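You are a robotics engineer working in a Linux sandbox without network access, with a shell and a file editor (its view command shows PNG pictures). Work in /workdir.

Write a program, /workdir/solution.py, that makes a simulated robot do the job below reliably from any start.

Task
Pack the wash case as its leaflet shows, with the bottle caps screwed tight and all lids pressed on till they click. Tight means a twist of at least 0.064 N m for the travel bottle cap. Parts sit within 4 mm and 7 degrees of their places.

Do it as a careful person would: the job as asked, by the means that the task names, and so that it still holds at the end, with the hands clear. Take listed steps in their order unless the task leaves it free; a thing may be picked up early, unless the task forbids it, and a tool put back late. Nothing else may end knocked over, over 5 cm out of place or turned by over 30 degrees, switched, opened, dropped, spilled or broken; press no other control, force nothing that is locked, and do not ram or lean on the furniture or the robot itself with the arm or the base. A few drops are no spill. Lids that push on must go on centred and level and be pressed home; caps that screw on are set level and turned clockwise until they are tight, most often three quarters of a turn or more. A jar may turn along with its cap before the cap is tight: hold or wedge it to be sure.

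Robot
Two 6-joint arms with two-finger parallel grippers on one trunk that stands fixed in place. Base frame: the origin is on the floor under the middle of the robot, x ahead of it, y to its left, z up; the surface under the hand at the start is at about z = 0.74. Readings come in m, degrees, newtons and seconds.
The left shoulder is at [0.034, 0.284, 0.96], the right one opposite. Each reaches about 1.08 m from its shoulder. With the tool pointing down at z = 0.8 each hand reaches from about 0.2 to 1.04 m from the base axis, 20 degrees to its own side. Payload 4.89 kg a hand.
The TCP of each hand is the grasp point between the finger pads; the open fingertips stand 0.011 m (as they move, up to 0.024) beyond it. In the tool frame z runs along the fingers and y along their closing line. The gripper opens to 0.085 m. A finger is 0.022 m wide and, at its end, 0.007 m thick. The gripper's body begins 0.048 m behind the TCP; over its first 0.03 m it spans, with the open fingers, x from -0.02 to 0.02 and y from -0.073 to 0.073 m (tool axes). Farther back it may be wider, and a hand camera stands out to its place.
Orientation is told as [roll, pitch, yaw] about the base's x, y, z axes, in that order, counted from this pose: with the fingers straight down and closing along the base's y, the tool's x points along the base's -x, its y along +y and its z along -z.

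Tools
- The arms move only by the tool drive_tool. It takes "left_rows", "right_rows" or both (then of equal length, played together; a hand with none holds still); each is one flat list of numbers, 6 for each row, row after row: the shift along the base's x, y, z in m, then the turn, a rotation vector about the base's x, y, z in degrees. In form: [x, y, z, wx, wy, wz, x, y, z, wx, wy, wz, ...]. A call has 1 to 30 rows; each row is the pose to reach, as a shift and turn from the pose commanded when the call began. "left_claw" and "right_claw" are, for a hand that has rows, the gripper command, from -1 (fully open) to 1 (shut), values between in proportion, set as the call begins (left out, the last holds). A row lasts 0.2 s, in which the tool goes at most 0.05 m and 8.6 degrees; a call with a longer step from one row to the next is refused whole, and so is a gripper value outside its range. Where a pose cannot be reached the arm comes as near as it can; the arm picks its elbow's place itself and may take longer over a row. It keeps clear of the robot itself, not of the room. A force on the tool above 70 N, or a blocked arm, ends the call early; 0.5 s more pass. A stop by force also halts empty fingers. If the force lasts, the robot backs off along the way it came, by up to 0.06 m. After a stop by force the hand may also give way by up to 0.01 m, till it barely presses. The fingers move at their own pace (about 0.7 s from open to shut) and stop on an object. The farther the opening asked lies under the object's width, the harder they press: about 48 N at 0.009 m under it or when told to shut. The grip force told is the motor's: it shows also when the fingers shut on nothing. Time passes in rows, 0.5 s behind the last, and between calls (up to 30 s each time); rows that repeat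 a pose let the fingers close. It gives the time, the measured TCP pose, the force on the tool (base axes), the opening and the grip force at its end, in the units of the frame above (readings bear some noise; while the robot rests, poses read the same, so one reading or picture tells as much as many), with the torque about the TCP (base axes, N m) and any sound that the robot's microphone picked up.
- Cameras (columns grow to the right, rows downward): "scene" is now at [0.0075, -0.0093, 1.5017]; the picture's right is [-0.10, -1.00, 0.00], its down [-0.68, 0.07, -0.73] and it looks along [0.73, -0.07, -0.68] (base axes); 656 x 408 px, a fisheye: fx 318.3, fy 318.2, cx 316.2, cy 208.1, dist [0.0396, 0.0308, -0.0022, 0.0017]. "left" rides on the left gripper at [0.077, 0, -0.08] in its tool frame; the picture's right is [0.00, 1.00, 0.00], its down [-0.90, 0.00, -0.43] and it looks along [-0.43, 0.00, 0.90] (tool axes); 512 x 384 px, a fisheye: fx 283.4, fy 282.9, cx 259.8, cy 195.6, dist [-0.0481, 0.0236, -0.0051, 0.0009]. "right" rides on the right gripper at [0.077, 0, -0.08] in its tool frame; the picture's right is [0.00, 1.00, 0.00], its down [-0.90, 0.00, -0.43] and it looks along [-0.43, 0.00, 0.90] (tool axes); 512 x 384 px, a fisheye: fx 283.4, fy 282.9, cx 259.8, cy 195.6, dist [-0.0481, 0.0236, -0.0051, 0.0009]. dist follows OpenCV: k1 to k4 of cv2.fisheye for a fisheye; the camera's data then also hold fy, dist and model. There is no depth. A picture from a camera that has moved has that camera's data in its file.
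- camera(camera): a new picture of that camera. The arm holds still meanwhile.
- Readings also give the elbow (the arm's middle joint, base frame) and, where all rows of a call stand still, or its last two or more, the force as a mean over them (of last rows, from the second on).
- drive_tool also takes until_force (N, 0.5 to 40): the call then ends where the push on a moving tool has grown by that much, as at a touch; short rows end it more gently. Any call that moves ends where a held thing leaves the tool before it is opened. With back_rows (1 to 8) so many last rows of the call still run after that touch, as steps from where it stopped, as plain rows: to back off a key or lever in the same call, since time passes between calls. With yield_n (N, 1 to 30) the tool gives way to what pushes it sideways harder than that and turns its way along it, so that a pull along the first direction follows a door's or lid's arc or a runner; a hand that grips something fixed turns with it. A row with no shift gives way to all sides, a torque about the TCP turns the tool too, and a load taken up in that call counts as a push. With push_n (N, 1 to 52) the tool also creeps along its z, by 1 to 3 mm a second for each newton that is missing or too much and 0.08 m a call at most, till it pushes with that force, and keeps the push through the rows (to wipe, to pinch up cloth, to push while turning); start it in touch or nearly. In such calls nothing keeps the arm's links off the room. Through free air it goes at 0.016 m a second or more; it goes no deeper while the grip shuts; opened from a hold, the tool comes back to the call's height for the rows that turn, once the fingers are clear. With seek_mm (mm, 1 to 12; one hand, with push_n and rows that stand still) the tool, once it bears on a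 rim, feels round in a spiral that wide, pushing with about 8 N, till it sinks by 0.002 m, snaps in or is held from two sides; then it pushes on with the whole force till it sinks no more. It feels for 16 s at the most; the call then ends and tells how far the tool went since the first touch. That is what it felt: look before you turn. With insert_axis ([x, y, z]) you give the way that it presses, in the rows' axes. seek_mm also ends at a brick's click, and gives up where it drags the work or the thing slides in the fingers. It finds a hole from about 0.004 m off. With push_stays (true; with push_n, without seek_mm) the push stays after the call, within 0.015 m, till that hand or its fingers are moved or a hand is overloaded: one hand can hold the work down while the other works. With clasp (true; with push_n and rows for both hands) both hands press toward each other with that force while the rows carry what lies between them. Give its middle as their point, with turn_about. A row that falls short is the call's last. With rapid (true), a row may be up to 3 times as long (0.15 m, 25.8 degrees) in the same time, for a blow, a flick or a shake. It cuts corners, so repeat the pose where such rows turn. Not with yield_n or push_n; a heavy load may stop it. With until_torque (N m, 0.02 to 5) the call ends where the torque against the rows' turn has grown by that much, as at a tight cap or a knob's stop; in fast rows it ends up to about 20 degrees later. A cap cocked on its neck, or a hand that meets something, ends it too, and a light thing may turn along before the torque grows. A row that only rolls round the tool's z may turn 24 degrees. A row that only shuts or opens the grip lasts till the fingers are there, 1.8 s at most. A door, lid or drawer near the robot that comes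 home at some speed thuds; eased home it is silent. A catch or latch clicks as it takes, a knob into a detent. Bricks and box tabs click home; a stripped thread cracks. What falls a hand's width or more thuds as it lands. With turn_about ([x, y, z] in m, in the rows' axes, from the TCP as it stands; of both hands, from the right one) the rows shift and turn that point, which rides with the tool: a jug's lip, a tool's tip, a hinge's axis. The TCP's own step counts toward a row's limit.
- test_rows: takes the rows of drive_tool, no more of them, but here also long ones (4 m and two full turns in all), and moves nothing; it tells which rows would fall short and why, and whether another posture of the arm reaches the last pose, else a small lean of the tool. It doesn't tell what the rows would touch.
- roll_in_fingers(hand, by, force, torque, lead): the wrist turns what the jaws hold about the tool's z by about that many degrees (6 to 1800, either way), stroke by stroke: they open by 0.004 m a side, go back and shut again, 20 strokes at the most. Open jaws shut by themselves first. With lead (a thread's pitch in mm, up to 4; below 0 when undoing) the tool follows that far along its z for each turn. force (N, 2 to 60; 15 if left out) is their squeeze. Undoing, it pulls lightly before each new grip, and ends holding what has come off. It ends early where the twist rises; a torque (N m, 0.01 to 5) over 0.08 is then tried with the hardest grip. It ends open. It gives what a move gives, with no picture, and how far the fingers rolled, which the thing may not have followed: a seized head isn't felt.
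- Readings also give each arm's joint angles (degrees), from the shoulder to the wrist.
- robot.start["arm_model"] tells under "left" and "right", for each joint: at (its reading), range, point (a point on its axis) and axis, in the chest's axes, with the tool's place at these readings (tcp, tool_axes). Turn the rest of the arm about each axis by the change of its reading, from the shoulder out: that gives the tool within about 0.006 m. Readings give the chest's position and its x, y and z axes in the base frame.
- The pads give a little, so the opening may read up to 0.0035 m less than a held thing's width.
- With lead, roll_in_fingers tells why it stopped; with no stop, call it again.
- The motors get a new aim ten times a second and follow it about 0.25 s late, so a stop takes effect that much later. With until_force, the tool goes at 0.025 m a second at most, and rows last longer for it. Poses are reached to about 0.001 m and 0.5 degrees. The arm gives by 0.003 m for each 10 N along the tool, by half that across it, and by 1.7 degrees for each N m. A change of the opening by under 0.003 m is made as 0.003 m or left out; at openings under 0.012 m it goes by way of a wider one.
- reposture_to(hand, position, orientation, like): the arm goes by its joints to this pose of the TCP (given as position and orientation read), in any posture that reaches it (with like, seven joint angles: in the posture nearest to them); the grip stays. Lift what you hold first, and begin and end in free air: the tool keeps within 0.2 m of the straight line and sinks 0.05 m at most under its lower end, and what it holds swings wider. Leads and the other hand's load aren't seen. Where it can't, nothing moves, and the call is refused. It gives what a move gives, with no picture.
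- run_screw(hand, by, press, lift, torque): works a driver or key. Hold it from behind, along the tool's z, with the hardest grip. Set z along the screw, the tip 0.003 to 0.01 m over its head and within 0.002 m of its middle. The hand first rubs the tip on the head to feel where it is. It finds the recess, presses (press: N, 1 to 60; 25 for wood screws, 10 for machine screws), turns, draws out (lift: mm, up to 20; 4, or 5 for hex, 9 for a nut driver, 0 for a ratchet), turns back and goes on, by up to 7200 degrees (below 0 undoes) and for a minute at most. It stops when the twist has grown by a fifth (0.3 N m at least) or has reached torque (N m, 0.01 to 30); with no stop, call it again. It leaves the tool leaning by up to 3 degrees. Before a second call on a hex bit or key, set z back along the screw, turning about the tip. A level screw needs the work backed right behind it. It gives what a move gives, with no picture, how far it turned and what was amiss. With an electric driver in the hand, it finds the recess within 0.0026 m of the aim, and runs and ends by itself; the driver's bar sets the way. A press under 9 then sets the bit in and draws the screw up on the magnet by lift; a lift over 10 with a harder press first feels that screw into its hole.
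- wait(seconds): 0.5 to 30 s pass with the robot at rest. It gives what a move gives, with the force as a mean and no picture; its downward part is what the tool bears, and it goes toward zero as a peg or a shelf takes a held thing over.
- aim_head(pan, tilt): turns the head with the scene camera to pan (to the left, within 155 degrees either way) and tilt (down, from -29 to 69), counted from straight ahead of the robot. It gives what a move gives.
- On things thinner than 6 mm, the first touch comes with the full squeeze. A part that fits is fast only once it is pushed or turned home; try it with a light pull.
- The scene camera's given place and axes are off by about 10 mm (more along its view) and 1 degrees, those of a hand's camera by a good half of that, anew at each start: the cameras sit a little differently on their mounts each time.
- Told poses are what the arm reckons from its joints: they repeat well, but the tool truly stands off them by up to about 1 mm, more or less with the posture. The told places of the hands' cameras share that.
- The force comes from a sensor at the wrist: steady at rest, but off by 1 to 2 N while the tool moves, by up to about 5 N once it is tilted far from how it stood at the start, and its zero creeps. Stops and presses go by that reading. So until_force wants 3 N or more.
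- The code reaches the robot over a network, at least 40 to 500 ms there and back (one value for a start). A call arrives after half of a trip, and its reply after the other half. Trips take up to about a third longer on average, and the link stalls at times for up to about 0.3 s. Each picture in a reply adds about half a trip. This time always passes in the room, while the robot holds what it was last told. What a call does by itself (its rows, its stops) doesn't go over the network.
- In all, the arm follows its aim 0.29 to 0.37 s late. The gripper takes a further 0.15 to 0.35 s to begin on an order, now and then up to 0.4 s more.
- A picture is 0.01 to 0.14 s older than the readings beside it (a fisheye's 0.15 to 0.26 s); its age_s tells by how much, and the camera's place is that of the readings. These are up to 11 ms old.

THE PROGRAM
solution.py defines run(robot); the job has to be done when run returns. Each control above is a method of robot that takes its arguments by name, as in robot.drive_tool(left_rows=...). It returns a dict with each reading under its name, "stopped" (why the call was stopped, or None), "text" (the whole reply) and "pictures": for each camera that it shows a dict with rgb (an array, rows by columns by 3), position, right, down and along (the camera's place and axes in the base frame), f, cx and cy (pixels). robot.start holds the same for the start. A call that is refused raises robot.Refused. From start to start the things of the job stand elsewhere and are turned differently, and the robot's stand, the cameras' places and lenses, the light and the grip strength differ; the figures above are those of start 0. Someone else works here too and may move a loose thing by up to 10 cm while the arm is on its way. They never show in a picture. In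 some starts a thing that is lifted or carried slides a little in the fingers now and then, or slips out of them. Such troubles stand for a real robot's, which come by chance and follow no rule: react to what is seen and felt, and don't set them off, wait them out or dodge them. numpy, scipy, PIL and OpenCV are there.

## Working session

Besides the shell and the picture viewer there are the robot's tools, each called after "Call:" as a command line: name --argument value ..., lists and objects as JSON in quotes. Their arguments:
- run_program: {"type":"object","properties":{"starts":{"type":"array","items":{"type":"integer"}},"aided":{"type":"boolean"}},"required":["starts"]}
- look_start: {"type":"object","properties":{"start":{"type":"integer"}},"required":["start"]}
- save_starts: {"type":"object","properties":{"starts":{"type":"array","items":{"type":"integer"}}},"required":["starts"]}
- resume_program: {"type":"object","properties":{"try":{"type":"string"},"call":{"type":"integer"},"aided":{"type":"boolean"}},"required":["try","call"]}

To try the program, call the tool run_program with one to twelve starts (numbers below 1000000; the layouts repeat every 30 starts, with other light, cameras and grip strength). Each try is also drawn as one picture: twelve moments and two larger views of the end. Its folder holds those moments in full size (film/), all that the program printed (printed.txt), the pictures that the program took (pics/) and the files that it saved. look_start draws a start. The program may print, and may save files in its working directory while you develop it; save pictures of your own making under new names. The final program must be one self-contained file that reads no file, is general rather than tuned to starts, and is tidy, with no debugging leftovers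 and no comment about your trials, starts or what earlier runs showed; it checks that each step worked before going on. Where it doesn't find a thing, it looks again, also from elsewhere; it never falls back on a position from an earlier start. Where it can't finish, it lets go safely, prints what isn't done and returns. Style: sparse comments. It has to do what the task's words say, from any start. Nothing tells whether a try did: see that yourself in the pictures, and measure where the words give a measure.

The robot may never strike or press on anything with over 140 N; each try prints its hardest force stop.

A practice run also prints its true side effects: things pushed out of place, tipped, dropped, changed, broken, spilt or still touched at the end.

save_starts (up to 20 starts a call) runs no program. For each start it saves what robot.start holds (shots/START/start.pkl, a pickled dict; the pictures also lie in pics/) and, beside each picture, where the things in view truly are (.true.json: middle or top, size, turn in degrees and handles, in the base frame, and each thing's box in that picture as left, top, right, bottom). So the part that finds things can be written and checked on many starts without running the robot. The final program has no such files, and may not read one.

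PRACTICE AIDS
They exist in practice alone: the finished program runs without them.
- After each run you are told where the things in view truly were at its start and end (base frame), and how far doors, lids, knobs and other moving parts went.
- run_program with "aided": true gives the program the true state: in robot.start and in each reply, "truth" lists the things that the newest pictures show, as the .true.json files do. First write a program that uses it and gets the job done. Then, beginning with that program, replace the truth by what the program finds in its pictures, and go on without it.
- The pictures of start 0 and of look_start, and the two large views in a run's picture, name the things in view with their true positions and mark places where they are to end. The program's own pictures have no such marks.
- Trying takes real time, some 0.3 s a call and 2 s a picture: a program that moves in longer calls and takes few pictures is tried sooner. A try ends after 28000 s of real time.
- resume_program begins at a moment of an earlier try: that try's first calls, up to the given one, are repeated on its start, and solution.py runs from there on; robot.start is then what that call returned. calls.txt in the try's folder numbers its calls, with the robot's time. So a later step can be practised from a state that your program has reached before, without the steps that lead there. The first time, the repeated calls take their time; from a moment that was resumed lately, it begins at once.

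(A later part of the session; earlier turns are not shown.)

View /workdir/pics/m.png

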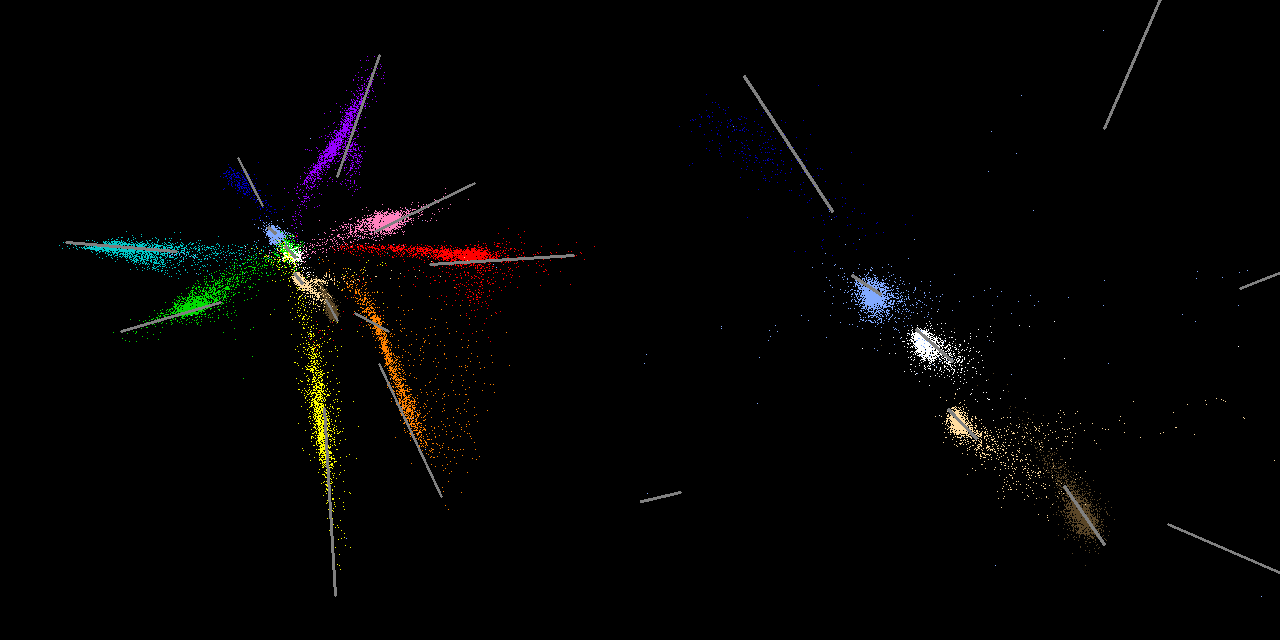

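```bash
cd /workdir; ls; ls dev dev/src; wc -l dev/src/*; cat dev/build.sh; cat dev/src/10_base.py dev/src/20_parts.py
```

```text
dev
lay.py
lay2.py
pics
runs
shots
solution.py
start0
dev:
ba.py
build.sh
cam.py
carries.pkl
cfg.json
col0.py
data.py
e1.py
e10.py
e11.py
e12.py
e2.py
e3.py
e4.py
e5.py
e6.py
e7.py
e8.py
e9.py
fake.py
held.py
hist.py
ins.py
k0left.npy
kin.py
leaf.py
lg.sh
lib0.py
lib1.py
mont.py
reach.py
scat.py
show.py
slides.py
sol.py
src
survey.pkl
t1.py
t10.py
t11.py
t2.py
t3.py
t4.py
t5.py
t6.py
t7.py
t8.py
t9.py
t_table.py
tables.pkl
tones.pkl
viz.py
x_debug.py
x_e1.py
x_survey.py

dev/src:
10_base.py
20_parts.py
30_view.py
35_fit.py
40_arm.py
45_world.py
50_hand.py
55_plan.py
60_job.py
   87 dev/src/10_base.py
  114 dev/src/20_parts.py
   97 dev/src/30_view.py
  129 dev/src/35_fit.py
   84 dev/src/40_arm.py
  269 dev/src/45_world.py
  141 dev/src/50_hand.py
  101 dev/src/55_plan.py
  401 dev/src/60_job.py
 1423 total
#!/bin/bash
cd /workdir/dev
python3 - "$@" <<'PY'
import glob,sys
parts=[open(f).read().strip('\n') for f in sorted(glob.glob('src/*.py'))]
src='\n\n\n'.join(parts)+'\n'
open('sol.py','w').write(src)
if len(sys.argv)>1:
    extra=''.join('\n\n'+open(f).read() for f in sys.argv[1:] if f!='final')
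    open('../solution.py','w').write(src+extra)
PY
"""Packs the wash case as its leaflet shows, guided by the hand cameras and by touch."""
from dataclasses import dataclass, field
from functools import lru_cache

import cv2
import numpy as np
from scipy.spatial.transform import Rotation

MM = 0.001
TABLE = 0.74
UP = np.array([0.0, 0.0, 1.0])
FINGERS_DOWN = np.diag([-1.0, 1.0, -1.0, 1.0])


class Trouble(Exception):
    """A step did not work out."""


class Moved(Trouble):
    """Things no longer stand as they did when the step was planned."""


# ---------------------------------------------------------------- poses

def frame(shift=(0, 0, 0), turn=(0, 0, 0)):
    """Pose from a shift in metres and a rotation vector in degrees."""
    pose = np.eye(4)
    pose[:3, :3] = cv2.Rodrigues(np.radians(np.asarray(turn, float)))[0]
    pose[:3, 3] = shift
    return pose


def upright(x=0.0, y=0.0, z=0.0, yaw=0.0):
    return frame((x, y, z), (0, 0, yaw))


def tool_pose(position, yaw, pitch=0.0, roll=0.0):
    return upright(*position, yaw) @ frame(turn=(0, pitch, 0)) @ frame(turn=(roll, 0, 0)) @ FINGERS_DOWN


def tool_angles(pose):
    return Rotation.from_matrix((pose @ FINGERS_DOWN)[:3, :3]).as_euler("ZYX", degrees=True)


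def shifted(pose, shift):
    moved = np.array(pose)
    moved[..., :3, 3] += shift
    return moved


def lifted(pose, height):
    return shifted(pose, np.multiply.outer(height, UP))


def turn_between(a, b):
    return Rotation.from_matrix(b[:3, :3] @ a[:3, :3].T).as_rotvec(degrees=True)


def put(pose, points):
    return points @ np.swapaxes(pose[..., :3, :3], -1, -2) + pose[..., None, :3, 3]


def yaw_of(pose):
    return np.degrees(np.arctan2(pose[1, 0], pose[0, 0]))


def lean_of(pose):
    return np.degrees(np.arccos(np.clip(pose[2, 2], -1, 1)))


def wrap(angle):
    return (angle + 180) % 360 - 180


def norm(v):
    return np.linalg.norm(v, axis=-1)


def unit(v):
    return v / np.maximum(norm(v), 1e-12)[..., None]


def dot(a, b):
    return (a * b).sum(-1)


inverse = np.linalg.inv
# ---------------------------------------------------------------- the things, in millimetres

CIRCLE = np.array([(np.cos(angle), np.sin(angle)) for angle in (np.arange(40) + 0.5) * np.pi / 20])


class Solid:
    """A rounded box or cylinder; each level is a height and how far the side is set in there."""

    def __init__(self, half_x, half_y, radius, levels, x=0.0, y=0.0):
        corners = np.sign(CIRCLE) * (half_x - radius, half_y - radius) + (x, y)
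        self.points = MM * np.vstack([np.c_[corners + (radius - inset) * CIRCLE, np.full(40, z)]
                                      for z, inset in levels])
        low, high = levels[0][0], levels[-1][0]
        self.middle = MM * np.array([x, y, (low + high) / 2])
        self.core = MM * np.array([half_x - radius, half_y - radius])
        self.radius, self.half_height = MM * radius, MM * (high - low) / 2

    def distance(self, points):
        offset = np.abs(points - self.middle)
        x, y = offset[..., 0] - self.core[0], offset[..., 1] - self.core[1]
        side = np.hypot(np.maximum(x, 0), np.maximum(y, 0)) + np.minimum(np.maximum(x, y), 0) - self.radius
        top = offset[..., 2] - self.half_height
        return np.hypot(np.maximum(side, 0), np.maximum(top, 0)) + np.minimum(np.maximum(side, top), 0)


def cylinder(radius, levels, x=0.0, y=0.0):
    return Solid(radius, radius, radius, levels, x, y)


@dataclass
class Hold:
    """A way to grip a part: its width there, the height of the fingertips, the way across it."""
    width: float
    tips: float
    yaw: float = 0.0
    aside: float = 0.0
    cost: float = 0.0


@dataclass
class Kind:
    colour: str
    seen: list
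    holds: list = field(default_factory=list)
    squeeze: float = 8.0
    oblong: bool = False
    unseen: list = field(default_factory=list)
    holes: list = field(default_factory=list)

    def __post_init__(self):
        self.solids = self.seen + self.unseen
        self.points = np.vstack([solid.points for solid in self.solids])
        self.height = self.points[:, 2].max()
        self.radius = norm(self.points[:, :2]).max()

    def distance(self, points):
        return np.min([solid.distance(points) for solid in self.solids], axis=0)


def bottle(colour):
    return Kind(colour, [cylinder(18, [(0, 1), (1, 0), (64, 0), (70, 5)]), cylinder(10.5, [(70, 0), (83, 0)])],
                [Hold(36, 42)])


def pot(colour):
    return Kind(colour, [cylinder(21, [(0, 1), (1, 0), (20.5, 0)]), cylinder(17.3, [(20, 0), (27.8, 0)])],
                [Hold(42, 11.5)])


TUBE = Kind("teal", [cylinder(12.6, [(0, 2), (2, 0), (94, 0), (96.8, 1.2), (98, 4)])], [Hold(25.5, 68)])
CAP = Kind("white", [cylinder(15, [(0, 0), (19.5, 0), (20.5, 1)])], [Hold(30, 6)])
POT_LID = Kind("white", [cylinder(21, [(0, 0), (15.6, 0), (16.3, 0.7)])], [Hold(42, 3.5)])
DISH = Kind("red", [Solid(40, 28, 5, [(0, 1.4), (1.4, 0), (10, 0)]), Solid(36.8, 24.8, 2, [(10, 0), (18.5, 0)])],
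            [Hold(73.5, 11.5, 90, aside, abs(aside) / 30) for aside in (0, -15, 15)], oblong=True)
SOAP = Kind("soap", [Solid(31, 19, 7.5, [(0, 7), (2, 2), (7, 0), (17, 0), (22, 2), (24, 7)])],
            [Hold(62, 10, 90), Hold(38, 10, cost=0.5)], squeeze=4.5, oblong=True)
DISH_LID = Kind("red", [Solid(39.9, 27.9, 5, [(0, 0.5), (0.5, 0), (17.6, 0), (20.4, 1.2), (21.6, 4)])],
                [Hold(80, 10, 90, aside, abs(aside) / 30) for aside in (0, -19, 19)], oblong=True)
CASE_LID = Kind("navy", [Solid(39.1, 6.4, 1, [(105.3, 0), (114, 0)])]
                + [Solid(4.5, 6.4, 1, [(90, 0), (106, 0)], x) for x in (-34.6, 34.6)],
                [Hold(13.5, 94)], squeeze=14, oblong=True, unseen=[Solid(109, 71.5, 8, [(0, 0), (90, 0)])])
CASE = Kind("tray", [Solid(105.2, 67.8, 6, [(25, 0), (34, 0)])], oblong=True,
            unseen=[Solid(109, 71.5, 8, [(0, 0), (25, 0)])],
            holes=[(-74.2, 32.3, 18.7), (-22.1, 32.3, 18.7), (30.1, 32.3, 18.7), (79.4, 32.3, 13.7)])


@dataclass
class Seat:
    """Where a part's foot belongs on its host; how much higher it stands on the rim, and when just set in."""
    x: float
    y: float
    z: float
    rim: float
    loose: float = 0.0
    fasten: str = ""


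# The leaflet's steps in their order: name, kind, host, seat.
PACKING = [
    ("shampoo bottle", bottle("pink"), "wash case", Seat(-74.2, 32.3, 8, 26)),
    ("shower gel bottle", bottle("green"), "wash case", Seat(-22.1, 32.3, 8, 26)),
    ("conditioner bottle", bottle("yellow"), "wash case", Seat(30.1, 32.3, 8, 26)),
    *[(f"{name} bottle's cap", CAP, f"{name} bottle", Seat(0, 0, 70, 13, 5, "screw"))
      for name in ("shampoo", "shower gel", "conditioner")],
    ("toothbrush tube", TUBE, "wash case", Seat(79.4, 32.3, 5, 29)),
    ("day cream pot", pot("orange"), "wash case", Seat(-74.2, -31.1, 25, 9)),
    ("night cream pot", pot("purple"), "wash case", Seat(-19.1, -31.1, 25, 9)),
    *[(f"{name} cream pot's lid", POT_LID, f"{name} cream pot", Seat(0, 0, 22, 6, 1, "press"))
      for name in ("day", "night")],
    ("soap dish", DISH, "wash case", Seat(54.1, -31.1, 26, 8)),
    ("soap", SOAP, "soap dish", Seat(0, 0, 5, 14, 4.5)),
    ("soap dish lid", DISH_LID, "soap dish", Seat(0, 0, 12, 7, 1, "press")),
    ("wash case lid", CASE_LID, "wash case", Seat(0, 0, 24, 10, 1, "press")),
]
```

```bash
cd /workdir; cat dev/src/30_view.py dev/src/35_fit.py
```

```text
# ---------------------------------------------------------------- pictures

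# Log red/green and log blue/green against the table's wood: a span, its tolerance, the least brightness.
COLOURS = {
    "wood": ((0.03, -0.05), (-0.02, 0.04), 0.03, -1.0),
    "pink": ((0.20, 0.35), (0.65, 0.57), 0.07, -1.5),
    "green": ((-0.50, 0.03), (-0.95, -0.10), 0.08, -1.8),
    "yellow": ((-0.03, -0.45), (0.02, -1.30), 0.08, -1.5),
    "orange": ((0.22, -0.25), (0.50, -0.85), 0.08, -1.8),
    "peach": ((0.11, -0.02), (0.26, -0.10), 0.035, -0.4),
    "purple": ((0.03, 0.60), (0.22, 1.15), 0.08, -1.8),
    "teal": ((-0.70, 0.26), (-1.20, 0.30), 0.08, -1.8),
    "red": ((0.45, 0.20), (1.10, 0.24), 0.08, -1.5),
    "soap": ((-0.13, 0.115), (-0.165, 0.16), 0.02, -0.6),
    "white": ((-0.16, 0.235), (-0.205, 0.285), 0.02, -0.6),
    "tray": ((-0.25, 0.34), (-0.285, 0.37), 0.02, -0.7),
    "navy": ((-0.31, 0.47), (-0.42, 0.68), 0.05, -2.2),
}

# What glare or shade can make of a colour, and how far that counts.
ALIKE = {"white": {"soap": 0.6}, "red": {"pink": 0.8}, "orange": {"peach": 0.9, "red": 0.6}}


def label_colours(rgb):
    logs = np.log(cv2.GaussianBlur(rgb, (0, 0), 0.8) + 8)
    tone = np.dstack([logs[..., 0] - logs[..., 1], logs[..., 2] - logs[..., 1], logs.max(-1)])
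    sample = tone[::3, ::3].reshape(-1, 3)
    sample = sample[sample[:, 2] > 3.7]
    wood = np.array([0.205, -0.30, 4.7])
    for spread in (0.2, 0.12, 0.08):
        near = norm(sample[:, :2] - wood[:2]) < spread
        if near.sum() > 100:
            wood = np.median(sample[near], axis=0)
    a, b, light = cv2.split((tone - wood).astype(np.float32))
    best = np.full(a.shape, 3.0, np.float32)
    labels = np.full(a.shape, -1, np.int8)
    for index, ((a0, b0), (a1, b1), tolerance, darkest) in enumerate(COLOURS.values()):
        da, db = a1 - a0, b1 - b0
        along = np.clip(((a - a0) * da + (b - b0) * db) / (da * da + db * db), 0, 1)
        miss = np.hypot(a - a0 - along * da, b - b0 - along * db) / tolerance
        better = (miss < best) & (light > darkest)
        best[better], labels[better] = miss[better], index
    return labels, light


class View:
    """A picture with its lens and place; a hand's picture also knows where the fingers were."""

    def __init__(self, picture, hand=None):
        self.rgb = np.asarray(picture["rgb"], np.float32)
        self.labels, self.light = label_colours(self.rgb)
        u, _, v = np.linalg.svd(np.c_[picture["right"], picture["down"], picture["along"]])
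        self.told = frame(picture["position"])
        self.told[:3, :3] = u @ v
        self.focus = np.array([picture["f"], picture["fy"]])
        self.centre = np.array([picture["cx"], picture["cy"]])
        self.lens = np.r_[np.asarray(picture["dist"], float)[::-1], 1.0]
        self.hand = hand
        if hand:
            self.tool, self.opening = hand.pose, hand.opening

    @property
    def pose(self):
        return self.told @ self.hand.mount if self.hand else self.told

    def project(self, points):
        pose = self.pose
        local = (points - pose[:3, 3]) @ pose[:3, :3]
        off_axis = np.hypot(local[..., 0], local[..., 1]) + 1e-12
        angle = np.minimum(np.arctan2(off_axis, local[..., 2]), 1.7)
        bent = angle * np.polyval(self.lens, angle * angle)
        return self.centre + self.focus * local[..., :2] * (bent / off_axis)[..., None]

    def remoteness(self, point):
        """The distance to a point, counted longer towards the picture's edge; infinite outside it."""
        half = np.array(self.labels.shape[::-1]) / 2
        offset = self.project(point) - half
        inside = (np.abs(offset) < half).all()
        return norm(self.pose[:3, 3] - point) * (1 + (norm(offset) / 260) ** 2) if inside else np.inf

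    def where(self, colour):
        weights = {colour: 1.0, **ALIKE.get(colour, {})}
        return np.array([weights.get(name, 0) for name in COLOURS] + [0], np.float32)[self.labels]

    def cover(self, clouds, grow=0):
        """Mask of the pixels that convex point clouds cover."""
        mask = np.zeros(self.labels.shape, np.uint8)
        for cloud in clouds:
            hull = cv2.convexHull(self.project(cloud).astype(np.float32))
            cv2.fillConvexPoly(mask, np.round(hull * 8).astype(np.int32), 1, shift=3)
        if grow:
            mask = cv2.dilate(mask, cv2.getStructuringElement(cv2.MORPH_ELLIPSE, (2 * grow + 1,) * 2))
        return mask


def sample(image, pixels, outside=0.0, smooth=cv2.INTER_LINEAR):
    return cv2.remap(image, pixels.astype(np.float32), None, smooth, borderValue=outside)
# ---------------------------------------------------------------- fitting shapes to pictures

def outline(view, kind, pose, count=90):
    """Points along a thing's silhouette, with its direction there, in the base frame."""
    to_camera = inverse(view.pose) @ pose
    hulls = []
    for solid in kind.seen:
        local = put(to_camera, solid.points)
        if local[:, 2].min() < 0.01:
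            return np.zeros((0, 3)), np.zeros((0, 3))
        flat = local[:, :2] / local[:, 2:]
        order = cv2.convexHull(flat.astype(np.float32), returnPoints=False).ravel()
        order = np.r_[order, order[0]]
        hulls.append((solid.points[order], flat[order]))
    spacing = sum(norm(np.diff(flat, axis=0)).sum() for _, flat in hulls) / (3 * count)
    points, directions = [], []
    for ring, seen in hulls:
        run = np.r_[0, np.cumsum(norm(np.diff(seen, axis=0)))]
        marks = np.arange(spacing / 2, run[-1], spacing)
        here = np.stack([np.interp(marks, run, axis) for axis in ring.T], -1)
        along = unit(np.diff(ring, axis=0)[np.searchsorted(run, marks) - 1])
        local = put(to_camera, here)
        keep = np.ones(len(here), bool)
        for other, flat in hulls:
            if other is not ring:
                sides = unit(np.diff(flat, axis=0))
                offset = (local[:, :2] / local[:, 2:])[:, None] - flat[:-1]
                keep &= (sides[:, 0] * offset[..., 1] - sides[:, 1] * offset[..., 0]).min(1) < -0.002
        points.append(here[keep])
        directions.append(along[keep])
    chosen = np.linspace(0, sum(map(len, points)), count, endpoint=False).astype(int)
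    points, directions = [np.vstack(points)[chosen]], [np.vstack(directions)[chosen]]
    for x, y, radius in kind.holes:
        points.append(np.c_[MM * ((x, y) + radius * CIRCLE), np.full(len(CIRCLE), kind.height)])
        directions.append(np.c_[CIRCLE[:, ::-1] * (-1, 1), np.zeros(len(CIRCLE))])
    return put(pose, np.vstack(points)), np.vstack(directions) @ pose[:3, :3].T


def trace(view, own, hidden, points, directions, reach):
    """Looks across an outline for the edge of the colour `own`.

    Gives the visible points, their normals in the picture, and the pixels of the edge (NaN if none).
    """
    pixels = view.project(points)
    height, width = hidden.shape
    column, row = np.clip(np.round(pixels).astype(int), 0, (width - 1, height - 1)).T
    shown = (hidden[row, column] == 0) & (np.abs(pixels - (width / 2, height / 2)) < (width / 2 - 5, height / 2 - 5)).all(1)
    points, pixels = points[shown], pixels[shown]
    if not len(points):
        return points, pixels, pixels
    normals = unit(view.project(points + 1e-4 * directions[shown]) - pixels)[:, ::-1] * (1, -1)
    steps = np.arange(-reach - 4, reach + 4.1, 0.5)
    line = pixels[:, None] + normals[:, None] * steps[:, None]
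    colour = sample(view.rgb, line, smooth=cv2.INTER_CUBIC)
    colour = (colour + np.roll(colour, 1, 1) + np.roll(colour, -1, 1)) / 3
    own = cv2.blur(sample(own, line), (4, 1))
    change = np.roll(colour, -1, 1) - np.roll(colour, 1, 1)
    # Shading changes brightness, the edge changes hue too: brightness counts less.
    brighter = dot(change, unit(np.roll(colour, 4, 1) + 1))
    strength = np.sqrt(np.maximum(dot(change, change) - 0.92 * brighter ** 2, 0))
    before, after = np.roll(strength, 1, 1), np.roll(strength, -1, 1)
    contrast = np.roll(own, 5, 1) - 0.8 * np.roll(own, -5, 1)
    usable = (strength >= before) & (strength > after) & (contrast > 0.3) & (strength > 1.5)
    usable &= (np.abs(steps) <= reach) & (sample(hidden, line, 1) == 0)
    score = usable * contrast * np.sqrt(strength) * np.exp(-0.5 * (steps / reach) ** 2)
    best = np.arange(len(points)), score.argmax(1)
    bend = np.minimum(before[best] + after[best] - 2 * strength[best], -1e-6)
    offset = steps[best[1]] + 0.25 * (before[best] - after[best]) / bend
    return points, normals, pixels + normals * np.where(usable[best], offset, np.nan)[:, None]


@dataclass
class Fit:
    pose: np.ndarray
    shown: int
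    matched: int

    @property
    def share(self):
        return self.matched / (self.shown + 5)

    @property
    def sure(self):
        return self.matched >= 28 and self.share >= 0.52

    @property
    def absent(self):
        return self.shown >= 45 and self.share < 0.25


def fit(kind, pose, views, masks, give, about=None, floor=0.0, reach=12.0, calibrate=False):
    """Moves `pose` till the outline lies on the edges in all views.

    `give` is how far it is expected to move along (mm) and round (degrees) the axes of `about`.
    With `calibrate`, the mount of the views' camera is corrected as well.
    """
    about = pose if about is None else about
    relative = inverse(about) @ pose
    scale = np.r_[give, np.array([8, 8, 8, 1, 1, 1]) * calibrate] * np.tile(np.repeat([MM, np.pi / 180], 3), 2)
    owns = [view.where(kind.colour) for view in views]
    state = np.zeros(12)
    hand = views[0].hand
    mount = hand.mount if calibrate else None
    for span in np.maximum(reach * 0.6 ** np.arange(np.ceil(np.log(reach / 2) / np.log(1 / 0.6)) + 2), 2):
        rows, misses, shown = [], [], 0
        for view, own, hidden in zip(views, owns, masks):
            points, directions = outline(view, kind, pose, 160 if kind is CASE else 90)
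            above = points[:, 2] > floor
            points, normals, edges = trace(view, own, hidden, points[above], directions[above], span)
            shown += len(points)
            found = np.isfinite(edges[:, 0])
            points, normals, edges = points[found], normals[found], edges[found]
            pixels = view.project(points)
            slope = dot(view.project(points + 1e-5 * np.eye(3)[:, None]) - pixels, normals).T / 1e-5
            pivot, camera = (pose @ inverse(relative))[:3, 3], view.pose
            rows.append(np.c_[slope @ about[:3, :3], np.cross(points - pivot, slope) @ about[:3, :3],
                              -slope @ camera[:3, :3], -np.cross(points - camera[:3, 3], slope) @ camera[:3, :3]])
            misses.append(dot(edges - pixels, normals))
        rows, misses = np.vstack(rows) * scale, np.concatenate(misses)
        step = np.zeros(12)
        for tolerance in (1.0, 0.5, 0.25, 0.25):
            weighted = rows.T / (1 + ((misses - rows @ step) / (span * tolerance)) ** 2)
            step = np.linalg.solve(weighted @ rows + np.eye(12), weighted @ misses - state)
        state += step
        change = state * scale
        pose = about @ frame(change[:3], np.degrees(change[3:6])) @ relative
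        if calibrate:
            hand.mount = mount @ frame(change[6:9], np.degrees(change[9:]))
    return Fit(pose, shown, int((np.abs(misses - rows @ step) < 1.1).sum()))
```

```bash
cd /workdir; cat dev/src/40_arm.py dev/src/45_world.py
```

```text
# ---------------------------------------------------------------- the arm and the gripper

def tip_reach(opening):
    """How far the fingertips stand beyond the TCP."""
    return np.sqrt(0.0575 ** 2 - (opening / 2 - 0.0055) ** 2) - 0.033


def link(sections, spacing):
    """Surface points of a bar through sections (half width in x, y from, y to, z), all in mm."""
    sections = np.array(sections, float)
    points = []
    for start, end in zip(sections, sections[1:]):
        for half, inner, outer, z in np.linspace(start, end, int(np.abs(end - start).max() / spacing) + 2):
            points += [(x, y, z) for x in np.linspace(-half, half, int(2 * half / spacing) + 2) for y in (inner, outer)]
    return MM * np.array(points)


@lru_cache(maxsize=None)
def gripper(opening):
    """The gripper's convex pieces as point clouds in the tool frame."""
    pad, tip = opening / 2 / MM, tip_reach(opening) / MM
    elbow = 73 - 0.0021 * (85 - 2 * pad) ** 2
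    finger = [link([(11, pad, pad + 7.5, tip), (11, pad, pad + 7.5, tip - 38)], 7),
              link([(7.5, pad + 7, pad + 13, tip - 6), (7.5, pad + 7, pad + 13, tip - 40)], 8),
              link([(18, pad + 2, pad + 14, tip - 38), (16, pad + 1, pad + 31, tip - 45),
                    (15, pad + 18, pad + 33, tip - 54)], 9),
              link([(15, pad + 18, pad + 33, tip - 54), (15, elbow - 18, elbow, tip - 92)], 15),
              link([(20, pad + 1, pad + 15, tip - 44), (20, 6, 21, -75)], 20)]
    palm = link([(16, -18, 18, -48), (20, -42, 42, -78)], 16)
    return finger + [piece * (1, -1, 1) for piece in finger] + [palm]


# The hand's body, its camera and the block opposite, as spheres in the tool frame.
HAND_SPHERES = MM * np.array([(0, 0, -125, 46), (0, 0, -165, 44), (0, 0, -205, 44), (78, 0, -96, 21),
                              (52, 0, -110, 12), (-42, 0, -92, 21), (-42, 0, -108, 21)])


def hand_points(opening, load=None):
    """Middles and radii of spheres that stand for the hand and what it holds."""
    points = np.vstack(gripper(opening) + ([] if load is None else [load]) + [HAND_SPHERES[:, :3]])
    return points, np.r_[np.zeros(len(points) - len(HAND_SPHERES)), HAND_SPHERES[:, 3]]


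def grasp(hold, turn, tilt):
    """The tool's pose in the frame of a part that it grips, tilted about the closing line."""
    off_middle = np.clip(tilt / 4, -6, 6)
    height = hold.tips + (11 - abs(off_middle)) * abs(np.sin(np.radians(tilt)))
    return (upright(0, hold.aside * MM, height * MM) @ tool_pose((0, 0, 0), hold.yaw + turn, tilt)
            @ frame((off_middle * MM, 0, -tip_reach(hold.width * MM))))


@dataclass
class Posture:
    """What the arm does for each of some tool poses."""
    reachable: np.ndarray
    bend: np.ndarray
    wrist: np.ndarray
    yaw: np.ndarray
    joints: np.ndarray


def posture(side, poses):
    axis, across = poses[..., :3, 2], poses[..., :3, 0]
    base = np.array([0.06, 0.42 * side, 0.96])
    outer = poses[..., :3, 3] - 0.2422 * axis
    span = outer - base
    heading = (np.arctan2(span[..., 1], span[..., 0])
               + side * np.arcsin(np.minimum(0.134 / norm(span[..., :2]), 1)))
    ahead = np.stack([np.cos(heading), np.sin(heading), 0 * heading], -1)
    normal = np.cross(UP, ahead)
    middle_axis = unit(np.cross(axis, normal))
    inner = outer - 0.1 * middle_axis
    out, up = dot(inner - base, ahead), inner[..., 2] - base[2]
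    bend = np.arccos(np.clip((out ** 2 + up ** 2 - 0.425 ** 2 - 0.392 ** 2) / (2 * 0.425 * 0.392), -1, 1))
    shoulder = np.arctan2(out, up) - np.arctan2(0.392 * np.sin(bend), 0.425 + 0.392 * np.cos(bend))
    elbow = base + 0.425 * (np.sin(shoulder)[..., None] * ahead + np.cos(shoulder)[..., None] * UP)
    forearm_end = inner + 0.134 * side * normal
    wrist = np.degrees(np.arctan2(dot(np.cross(middle_axis, across), axis), -dot(middle_axis, across)))
    yaw = np.degrees(np.arctan2(-poses[..., 0, 1], poses[..., 1, 1]))
    yaw = wrist + np.degrees(heading) + wrap(yaw - wrist - np.degrees(heading))
    bend = np.degrees(bend)
    reachable = (bend > 14) & (bend < 135) & (np.abs(wrist) < 168) & (np.abs(dot(axis, normal)) < 0.92)
    joints = np.stack([outer, inner, forearm_end, (2 * forearm_end + elbow) / 3, elbow], -2)
    return Posture(reachable, bend, wrist, yaw, joints)
# ---------------------------------------------------------------- the table and what stands on it

TABLE_SIZE = np.array([0.60, 1.05])


def plan_grid(pose, size, cell, z):
    """Points of a level grid round `pose`; rows run along its x."""
    x, y = np.meshgrid(*(np.arange(-(n // 2), n // 2 + 1) * cell for n in np.round(np.divide(size, cell))),
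                       indexing="ij")
    return put(pose, np.stack([x, y, np.full(x.shape, z - pose[2, 3])], -1))


def find_table(views, guess=None):
    """Pose of the table top: the rectangle of its size that holds the most wood."""
    marks = [np.where(view.labels == 0, 1, -0.05 * (view.light > -0.6)).astype(np.float32) for view in views]
    stages = [(0.01, 2.0, 30, 0.6)] * (guess is None) + [(0.004, 0.5, 5, 0.05), (0.002, 0.15, 3, 0.008)]
    pose = upright(0.7, 0, TABLE) if guess is None else guess
    for cell, step, steps, slack in stages:
        size = np.round(TABLE_SIZE / cell / 2).astype(int) * 2 + 1
        extent = TABLE_SIZE + 2 * slack + (0.9 if slack > 0.1 else 0.06)
        grid = plan_grid(pose, extent, cell, TABLE)
        wood = sum(sample(mark, view.project(grid)) for view, mark in zip(views, marks))
        middle = (np.array(wood.shape[::-1]) - 1) / 2
        best = -np.inf
        for yaw in np.arange(-steps, steps + 1) * step:
            turned = cv2.warpAffine(wood, cv2.getRotationMatrix2D(middle, -yaw, 1), wood.shape[::-1])
            held = cv2.blur(turned, tuple(size[::-1]), borderType=cv2.BORDER_CONSTANT)
            _, most, _, at = cv2.minMaxLoc(held)
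            if most > best:
                best, found = most, pose @ upright(yaw=yaw) @ upright(*((at - middle)[::-1] * cell))
        pose = found
    return pose if best > 0.2 else None


def find_leaflet(views, table):
    """Pose of the middle of the leaflet's lower edge: the foremost place of its size that hides the wood."""
    best = -np.inf
    for yaw in np.arange(-15, 16, 1.5):
        pose = table @ upright(0.19, 0, 0, yaw)
        grid = plan_grid(pose, (0.36, 0.64), 0.004, TABLE)
        wood = np.max([sample(view.where("wood"), view.project(grid)) for view in views], axis=0)
        score = -cv2.blur(wood, (103, 47)) - 0.004 * np.arange(len(grid))[:, None] / 4
        score = score[23:-23, 52:-52]
        if score.max() > best:
            at = np.unravel_index(score.argmax(), score.shape)
            best, found = score.max(), upright(*grid[23:, 52:][at], yaw_of(pose)) @ upright(-0.093)
    return found


# The walls in the table's frame, and the leaflet on its stand in its own.
BACK_WALL, LEFT_WALL, LEFT_WALL_END = 0.325, 0.548, -0.64
LEAFLET_SLOPE, LEAFLET_HEIGHT, LEAFLET_HALF_WIDTH, LEAFLET_DEPTH = 0.52, 0.27, 0.215, 0.195
LEAFLET = np.array([(x, y, z) for z in np.linspace(0, LEAFLET_HEIGHT, 6) for x in (LEAFLET_SLOPE * z, LEAFLET_DEPTH)
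                    for y in np.linspace(-LEAFLET_HALF_WIDTH, LEAFLET_HALF_WIDTH, 8)])

# How far a pose is expected to be off: along (mm) and round (degrees) the thing's own axes.
NEARLY = np.array([6, 6, 0, 0, 0, 8])
ROUGHLY = np.array([15, 15, 0, 0, 0, 8])
SEATED = np.array([0.7, 0.7, 0, 0, 0, 0.7])


class Thing:
    """A part on the table, in the case or in a hand; its pose is None while it is not known."""

    def __init__(self, name, kind, host=None, seat=None):
        self.name, self.kind, self.host, self.seat = name, kind, host, seat
        self.parent = self.local = self.last_seen = self.hold = None
        self.seen_from = np.inf
        self.sought = self.done = False

    @property
    def pose(self):
        if self.parent is None:
            return self.local
        return None if self.parent.pose is None else self.parent.pose @ self.local

    def set(self, pose, parent=None):
        self.parent = parent
        self.local = inverse(parent.pose) @ pose if parent else pose

    def lose(self):
        self.last_seen = self.middle if self.pose is not None else self.last_seen
        self.set(None)
        self.seen_from, self.sought = np.inf, False

    @property
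    def middle(self):
        return put(self.pose, self.kind.seen[0].middle[None])[0]

    @property
    def home(self):
        return self.host.pose @ frame(MM * np.array([self.seat.x, self.seat.y, self.seat.z]))

    def stands_on(self, other):
        return isinstance(self.parent, Thing) and (self.parent is other or self.parent.stands_on(other))

    @property
    def floor(self):
        """The height under which the tray hides it."""
        return TABLE + CASE.height + 0.5 * MM if isinstance(self.parent, Thing) else 0.0

    def clouds(self):
        return [np.maximum(put(self.pose, solid.points), (-9, -9, self.floor)) for solid in self.kind.solids]


class World:
    def __init__(self, things):
        self.things = things
        self.table = self.leaflet = None

    def known(self):
        return [thing for thing in self.things if thing.pose is not None]

    def missing(self):
        return [thing for thing in self.things if thing.local is None]

    def standing(self):
        return [thing for thing in self.known() if not isinstance(thing.parent, Hand)]

    def skyline(self):
        tops = [put(thing.pose, thing.kind.points)[:, 2].max() for thing in self.standing()]
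        return max(tops + [TABLE + CASE_LID.height]) + 0.014

    def on_table(self, points, margin=0.0):
        return (np.abs(put(inverse(self.table), points)[..., :2]) < TABLE_SIZE / 2 - margin).all(-1)

    def room_gap(self, points):
        x, y, _ = np.moveaxis(put(inverse(self.table), points), -1, 0)
        walls = np.minimum(np.maximum(LEFT_WALL - y, LEFT_WALL_END - x), BACK_WALL - x)
        x, y, z = np.moveaxis(put(inverse(self.leaflet), points), -1, 0)
        face = (LEAFLET_SLOPE * z - x) / np.hypot(1, LEAFLET_SLOPE)
        return np.minimum(walls, np.max([face, np.abs(y) - LEAFLET_HALF_WIDTH, z - LEAFLET_HEIGHT], axis=0))

    def crowding(self, hand, poses, opening, load=None, ignore=None, margin=0.5 * MM):
        """A cost for each tool pose that grows as the arm nears things; infinite if out of reach or touching."""
        cost = np.full(len(poses), np.inf)
        arm = posture(hand.side, poses)
        index = np.flatnonzero(arm.reachable)
        local, radii = hand_points(opening, load)
        points = np.concatenate([put(poses[index], local), arm.joints[index]], 1)
        radii = np.r_[radii, np.full(arm.joints.shape[1], 0.06)]
        room = (self.room_gap(points) - radii).min(1)
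        lowest = points[..., 2] - radii
        fine = (room > 7 * MM) & (lowest.min(1) > TABLE + 1.5 * MM)
        index, points, room, lowest = index[fine], points[fine], room[fine], lowest[fine]
        total = (np.maximum(0.03 - room, 0) / 0.012) ** 2 + (np.maximum(28 - arm.bend[index], 0) / 14) ** 2
        total += (np.maximum(np.abs(arm.wrist[index]) - 140, 0) / 25) ** 2
        for thing in self.standing():
            if thing is not ignore:
                middle = put(thing.pose, UP[None] * thing.kind.height / 2)[0]
                reach = np.hypot(thing.kind.radius, thing.kind.height / 2) + 0.01
                rows, columns = np.nonzero(lowest < middle[2] + reach)
                near = norm(points[rows, columns] - middle) < reach + radii[columns]
                rows, columns = rows[near], columns[near]
                gaps = thing.kind.distance(put(inverse(thing.pose), points[rows, columns])) - radii[columns]
                gap = np.ones(len(index))
                np.minimum.at(gap, rows, gaps)
                total += np.where(gap > margin, (np.maximum(7 * MM - gap, 0) / (4 * MM)) ** 2, np.inf)
        cost[index] = total
        return cost

    @staticmethod
    def fingers(view):
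        pieces = [put(view.tool, piece) for piece in gripper(view.opening)] if view.hand else []
        return view.cover(pieces, 3 if view.hand and view.hand.calibrated else 14)

    def hidden(self, view, thing):
        """Mask of where the picture cannot show the thing's outline."""
        points = np.vstack(thing.clouds()[:len(thing.kind.seen)])[::7]
        rays = np.linspace(points, view.pose[:3, 3], 48)[1:]
        clouds = []
        for other in self.known():
            if other is not thing:
                in_front = not thing.stands_on(other) and other.kind.distance(put(inverse(other.pose), rays)).min() < 4 * MM
                if in_front or other.stands_on(thing) or other.kind.colour == thing.kind.colour:
                    clouds += other.clouds()
        return view.cover(clouds, 2) | self.fingers(view)

    def measure(self, thing, views, give, guess=None, **options):
        """Fits the thing to the views that show it best; its known pose stays as it is."""
        known = thing.local
        if guess is not None:
            thing.set(guess, thing.parent)
        pose, middle = thing.pose, thing.middle
        views = [view for view in sorted(views, key=lambda view: view.remoteness(middle))[:4]
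                 if view.remoteness(middle) < 1.2]
        masks = [self.hidden(view, thing) for view in views]
        thing.local = known
        if not views:
            return Fit(pose, 0, 0)
        give = give * np.array([1, 1, 1, 1, 1, thing.kind.oblong])
        return fit(thing.kind, pose, views, masks, give, floor=thing.floor, **options)

    def candidates(self, kind, views, count):
        """Upright poses on the table at which the kind's colour fills its shape, and little round it."""
        cell = 4 * MM if kind is CASE else 2.5 * MM
        clouds = [put(self.leaflet, LEAFLET)] + [cloud for thing in self.known() for cloud in thing.clouds()]
        frees = [1 - (view.cover(clouds, 1) | self.fingers(view)).astype(np.float32) for view in views]
        shape = kind.seen[0]
        layers = []
        for level in (0.9,) if kind.oblong else (-0.9, 0.9):
            grid = plan_grid(self.table, TABLE_SIZE, cell, TABLE + shape.middle[2] + shape.half_height * level)
            own = shown = 0
            for view, free in zip(views, frees):
                pixels = view.project(grid)
                own, shown = own + sample(view.where(kind.colour) * free, pixels), shown + sample(free, pixels)
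            layers.append((own, shown))
        filled = np.mean([own / (shown + 0.25) for own, shown in layers], axis=0)
        size = 2 * (norm(shape.core) + shape.radius)
        best, yaws = np.zeros(filled.shape), np.zeros(filled.shape)
        for yaw in range(0, 180, 6) if kind.oblong else (0,):
            depth = shape.distance(plan_grid(upright(yaw=-yaw), (size + 0.03,) * 2, cell, shape.middle[2]))
            inner, outer = depth < 0, (depth > 5 * MM) & (depth < 14 * MM)
            patch = inner / inner.sum() - 0.5 * outer / outer.sum()
            score = cv2.filter2D(filled, -1, patch, borderType=cv2.BORDER_CONSTANT)
            yaws[score > best] = yaw
            best = np.maximum(best, score)
        best *= self.on_table(grid, 0.4 * shape.radius)
        found = []
        while len(found) < count and best.max() > 0.2:
            at = np.unravel_index(best.argmax(), best.shape)
            found.append(upright(*grid[at][:2], TABLE, yaw_of(self.table) + yaws[at]))
            best[norm(grid - grid[at]) < max(0.6 * size, 0.025)] = 0
        return found

    def search(self, views, things=None):
        """Looks for the missing things in the views, the large and plain ones first."""
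        for thing in sorted(things or self.missing(), key=lambda t: (t.kind.colour == "white", -t.kind.radius)):
            guesses = self.candidates(thing.kind, views, 5 if thing.kind.colour == "white" else 3)
            if thing.kind is CASE:
                guesses += [guess @ upright(yaw=180) for guess in guesses]
            fits = [self.measure(thing, views, ROUGHLY, guess, reach=14 if thing.kind is CASE else 8)
                    for guess in guesses]
            fits = [found for found in fits if found.sure and self.plausible(thing, found.pose, views)]
            if fits:
                thing.set(max(fits, key=lambda found: found.share).pose)
                thing.seen_from = min(view.remoteness(thing.middle) for view in views)

    def plausible(self, thing, pose, views):
        """Whether the place is free, and whether a red part is hollow just if it should be."""
        middle = put(pose, thing.kind.seen[0].middle[None])
        if any(other.kind.distance(put(inverse(other.pose), middle))[0] < 3 * MM for other in self.standing()):
            return False
        return thing.kind.colour != "red" or (hollowness(pose, views) > 0.12) == (thing.kind is DISH)

    def observe(self, view):
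        """Checks the loose things that the view shows, and looks for those that are missing."""
        for thing in self.standing():
            remoteness = view.remoteness(thing.middle)
            if thing.parent is None and remoteness < 0.55:
                found = self.measure(thing, [view], NEARLY, reach=8)
                moved = norm(found.pose[:3, 3] - thing.pose[:3, 3]) > 4 * MM
                if found.sure and (moved or remoteness < max(thing.seen_from, 0.3)):
                    thing.set(found.pose)
                    thing.seen_from = remoteness
                elif found.absent:
                    thing.lose()
        self.search([view])


def hollowness(pose, views):
    """How sharply the brightness changes across the top of a red part: little on the lid, much in the dish."""
    grid = plan_grid(pose, (0.068, 0.044), 2 * MM, pose[2, 3] + 0.02)
    for view in sorted(views, key=lambda view: view.remoteness(pose[:3, 3])):
        pixels = view.project(grid)
        red = cv2.erode(sample(view.where("red"), pixels), np.ones((3, 3))) > 0.7
        if red.mean() > 0.35:
            return np.percentile(np.hypot(*np.gradient(sample(view.light, pixels)))[red], 90)
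    return 0.0
```

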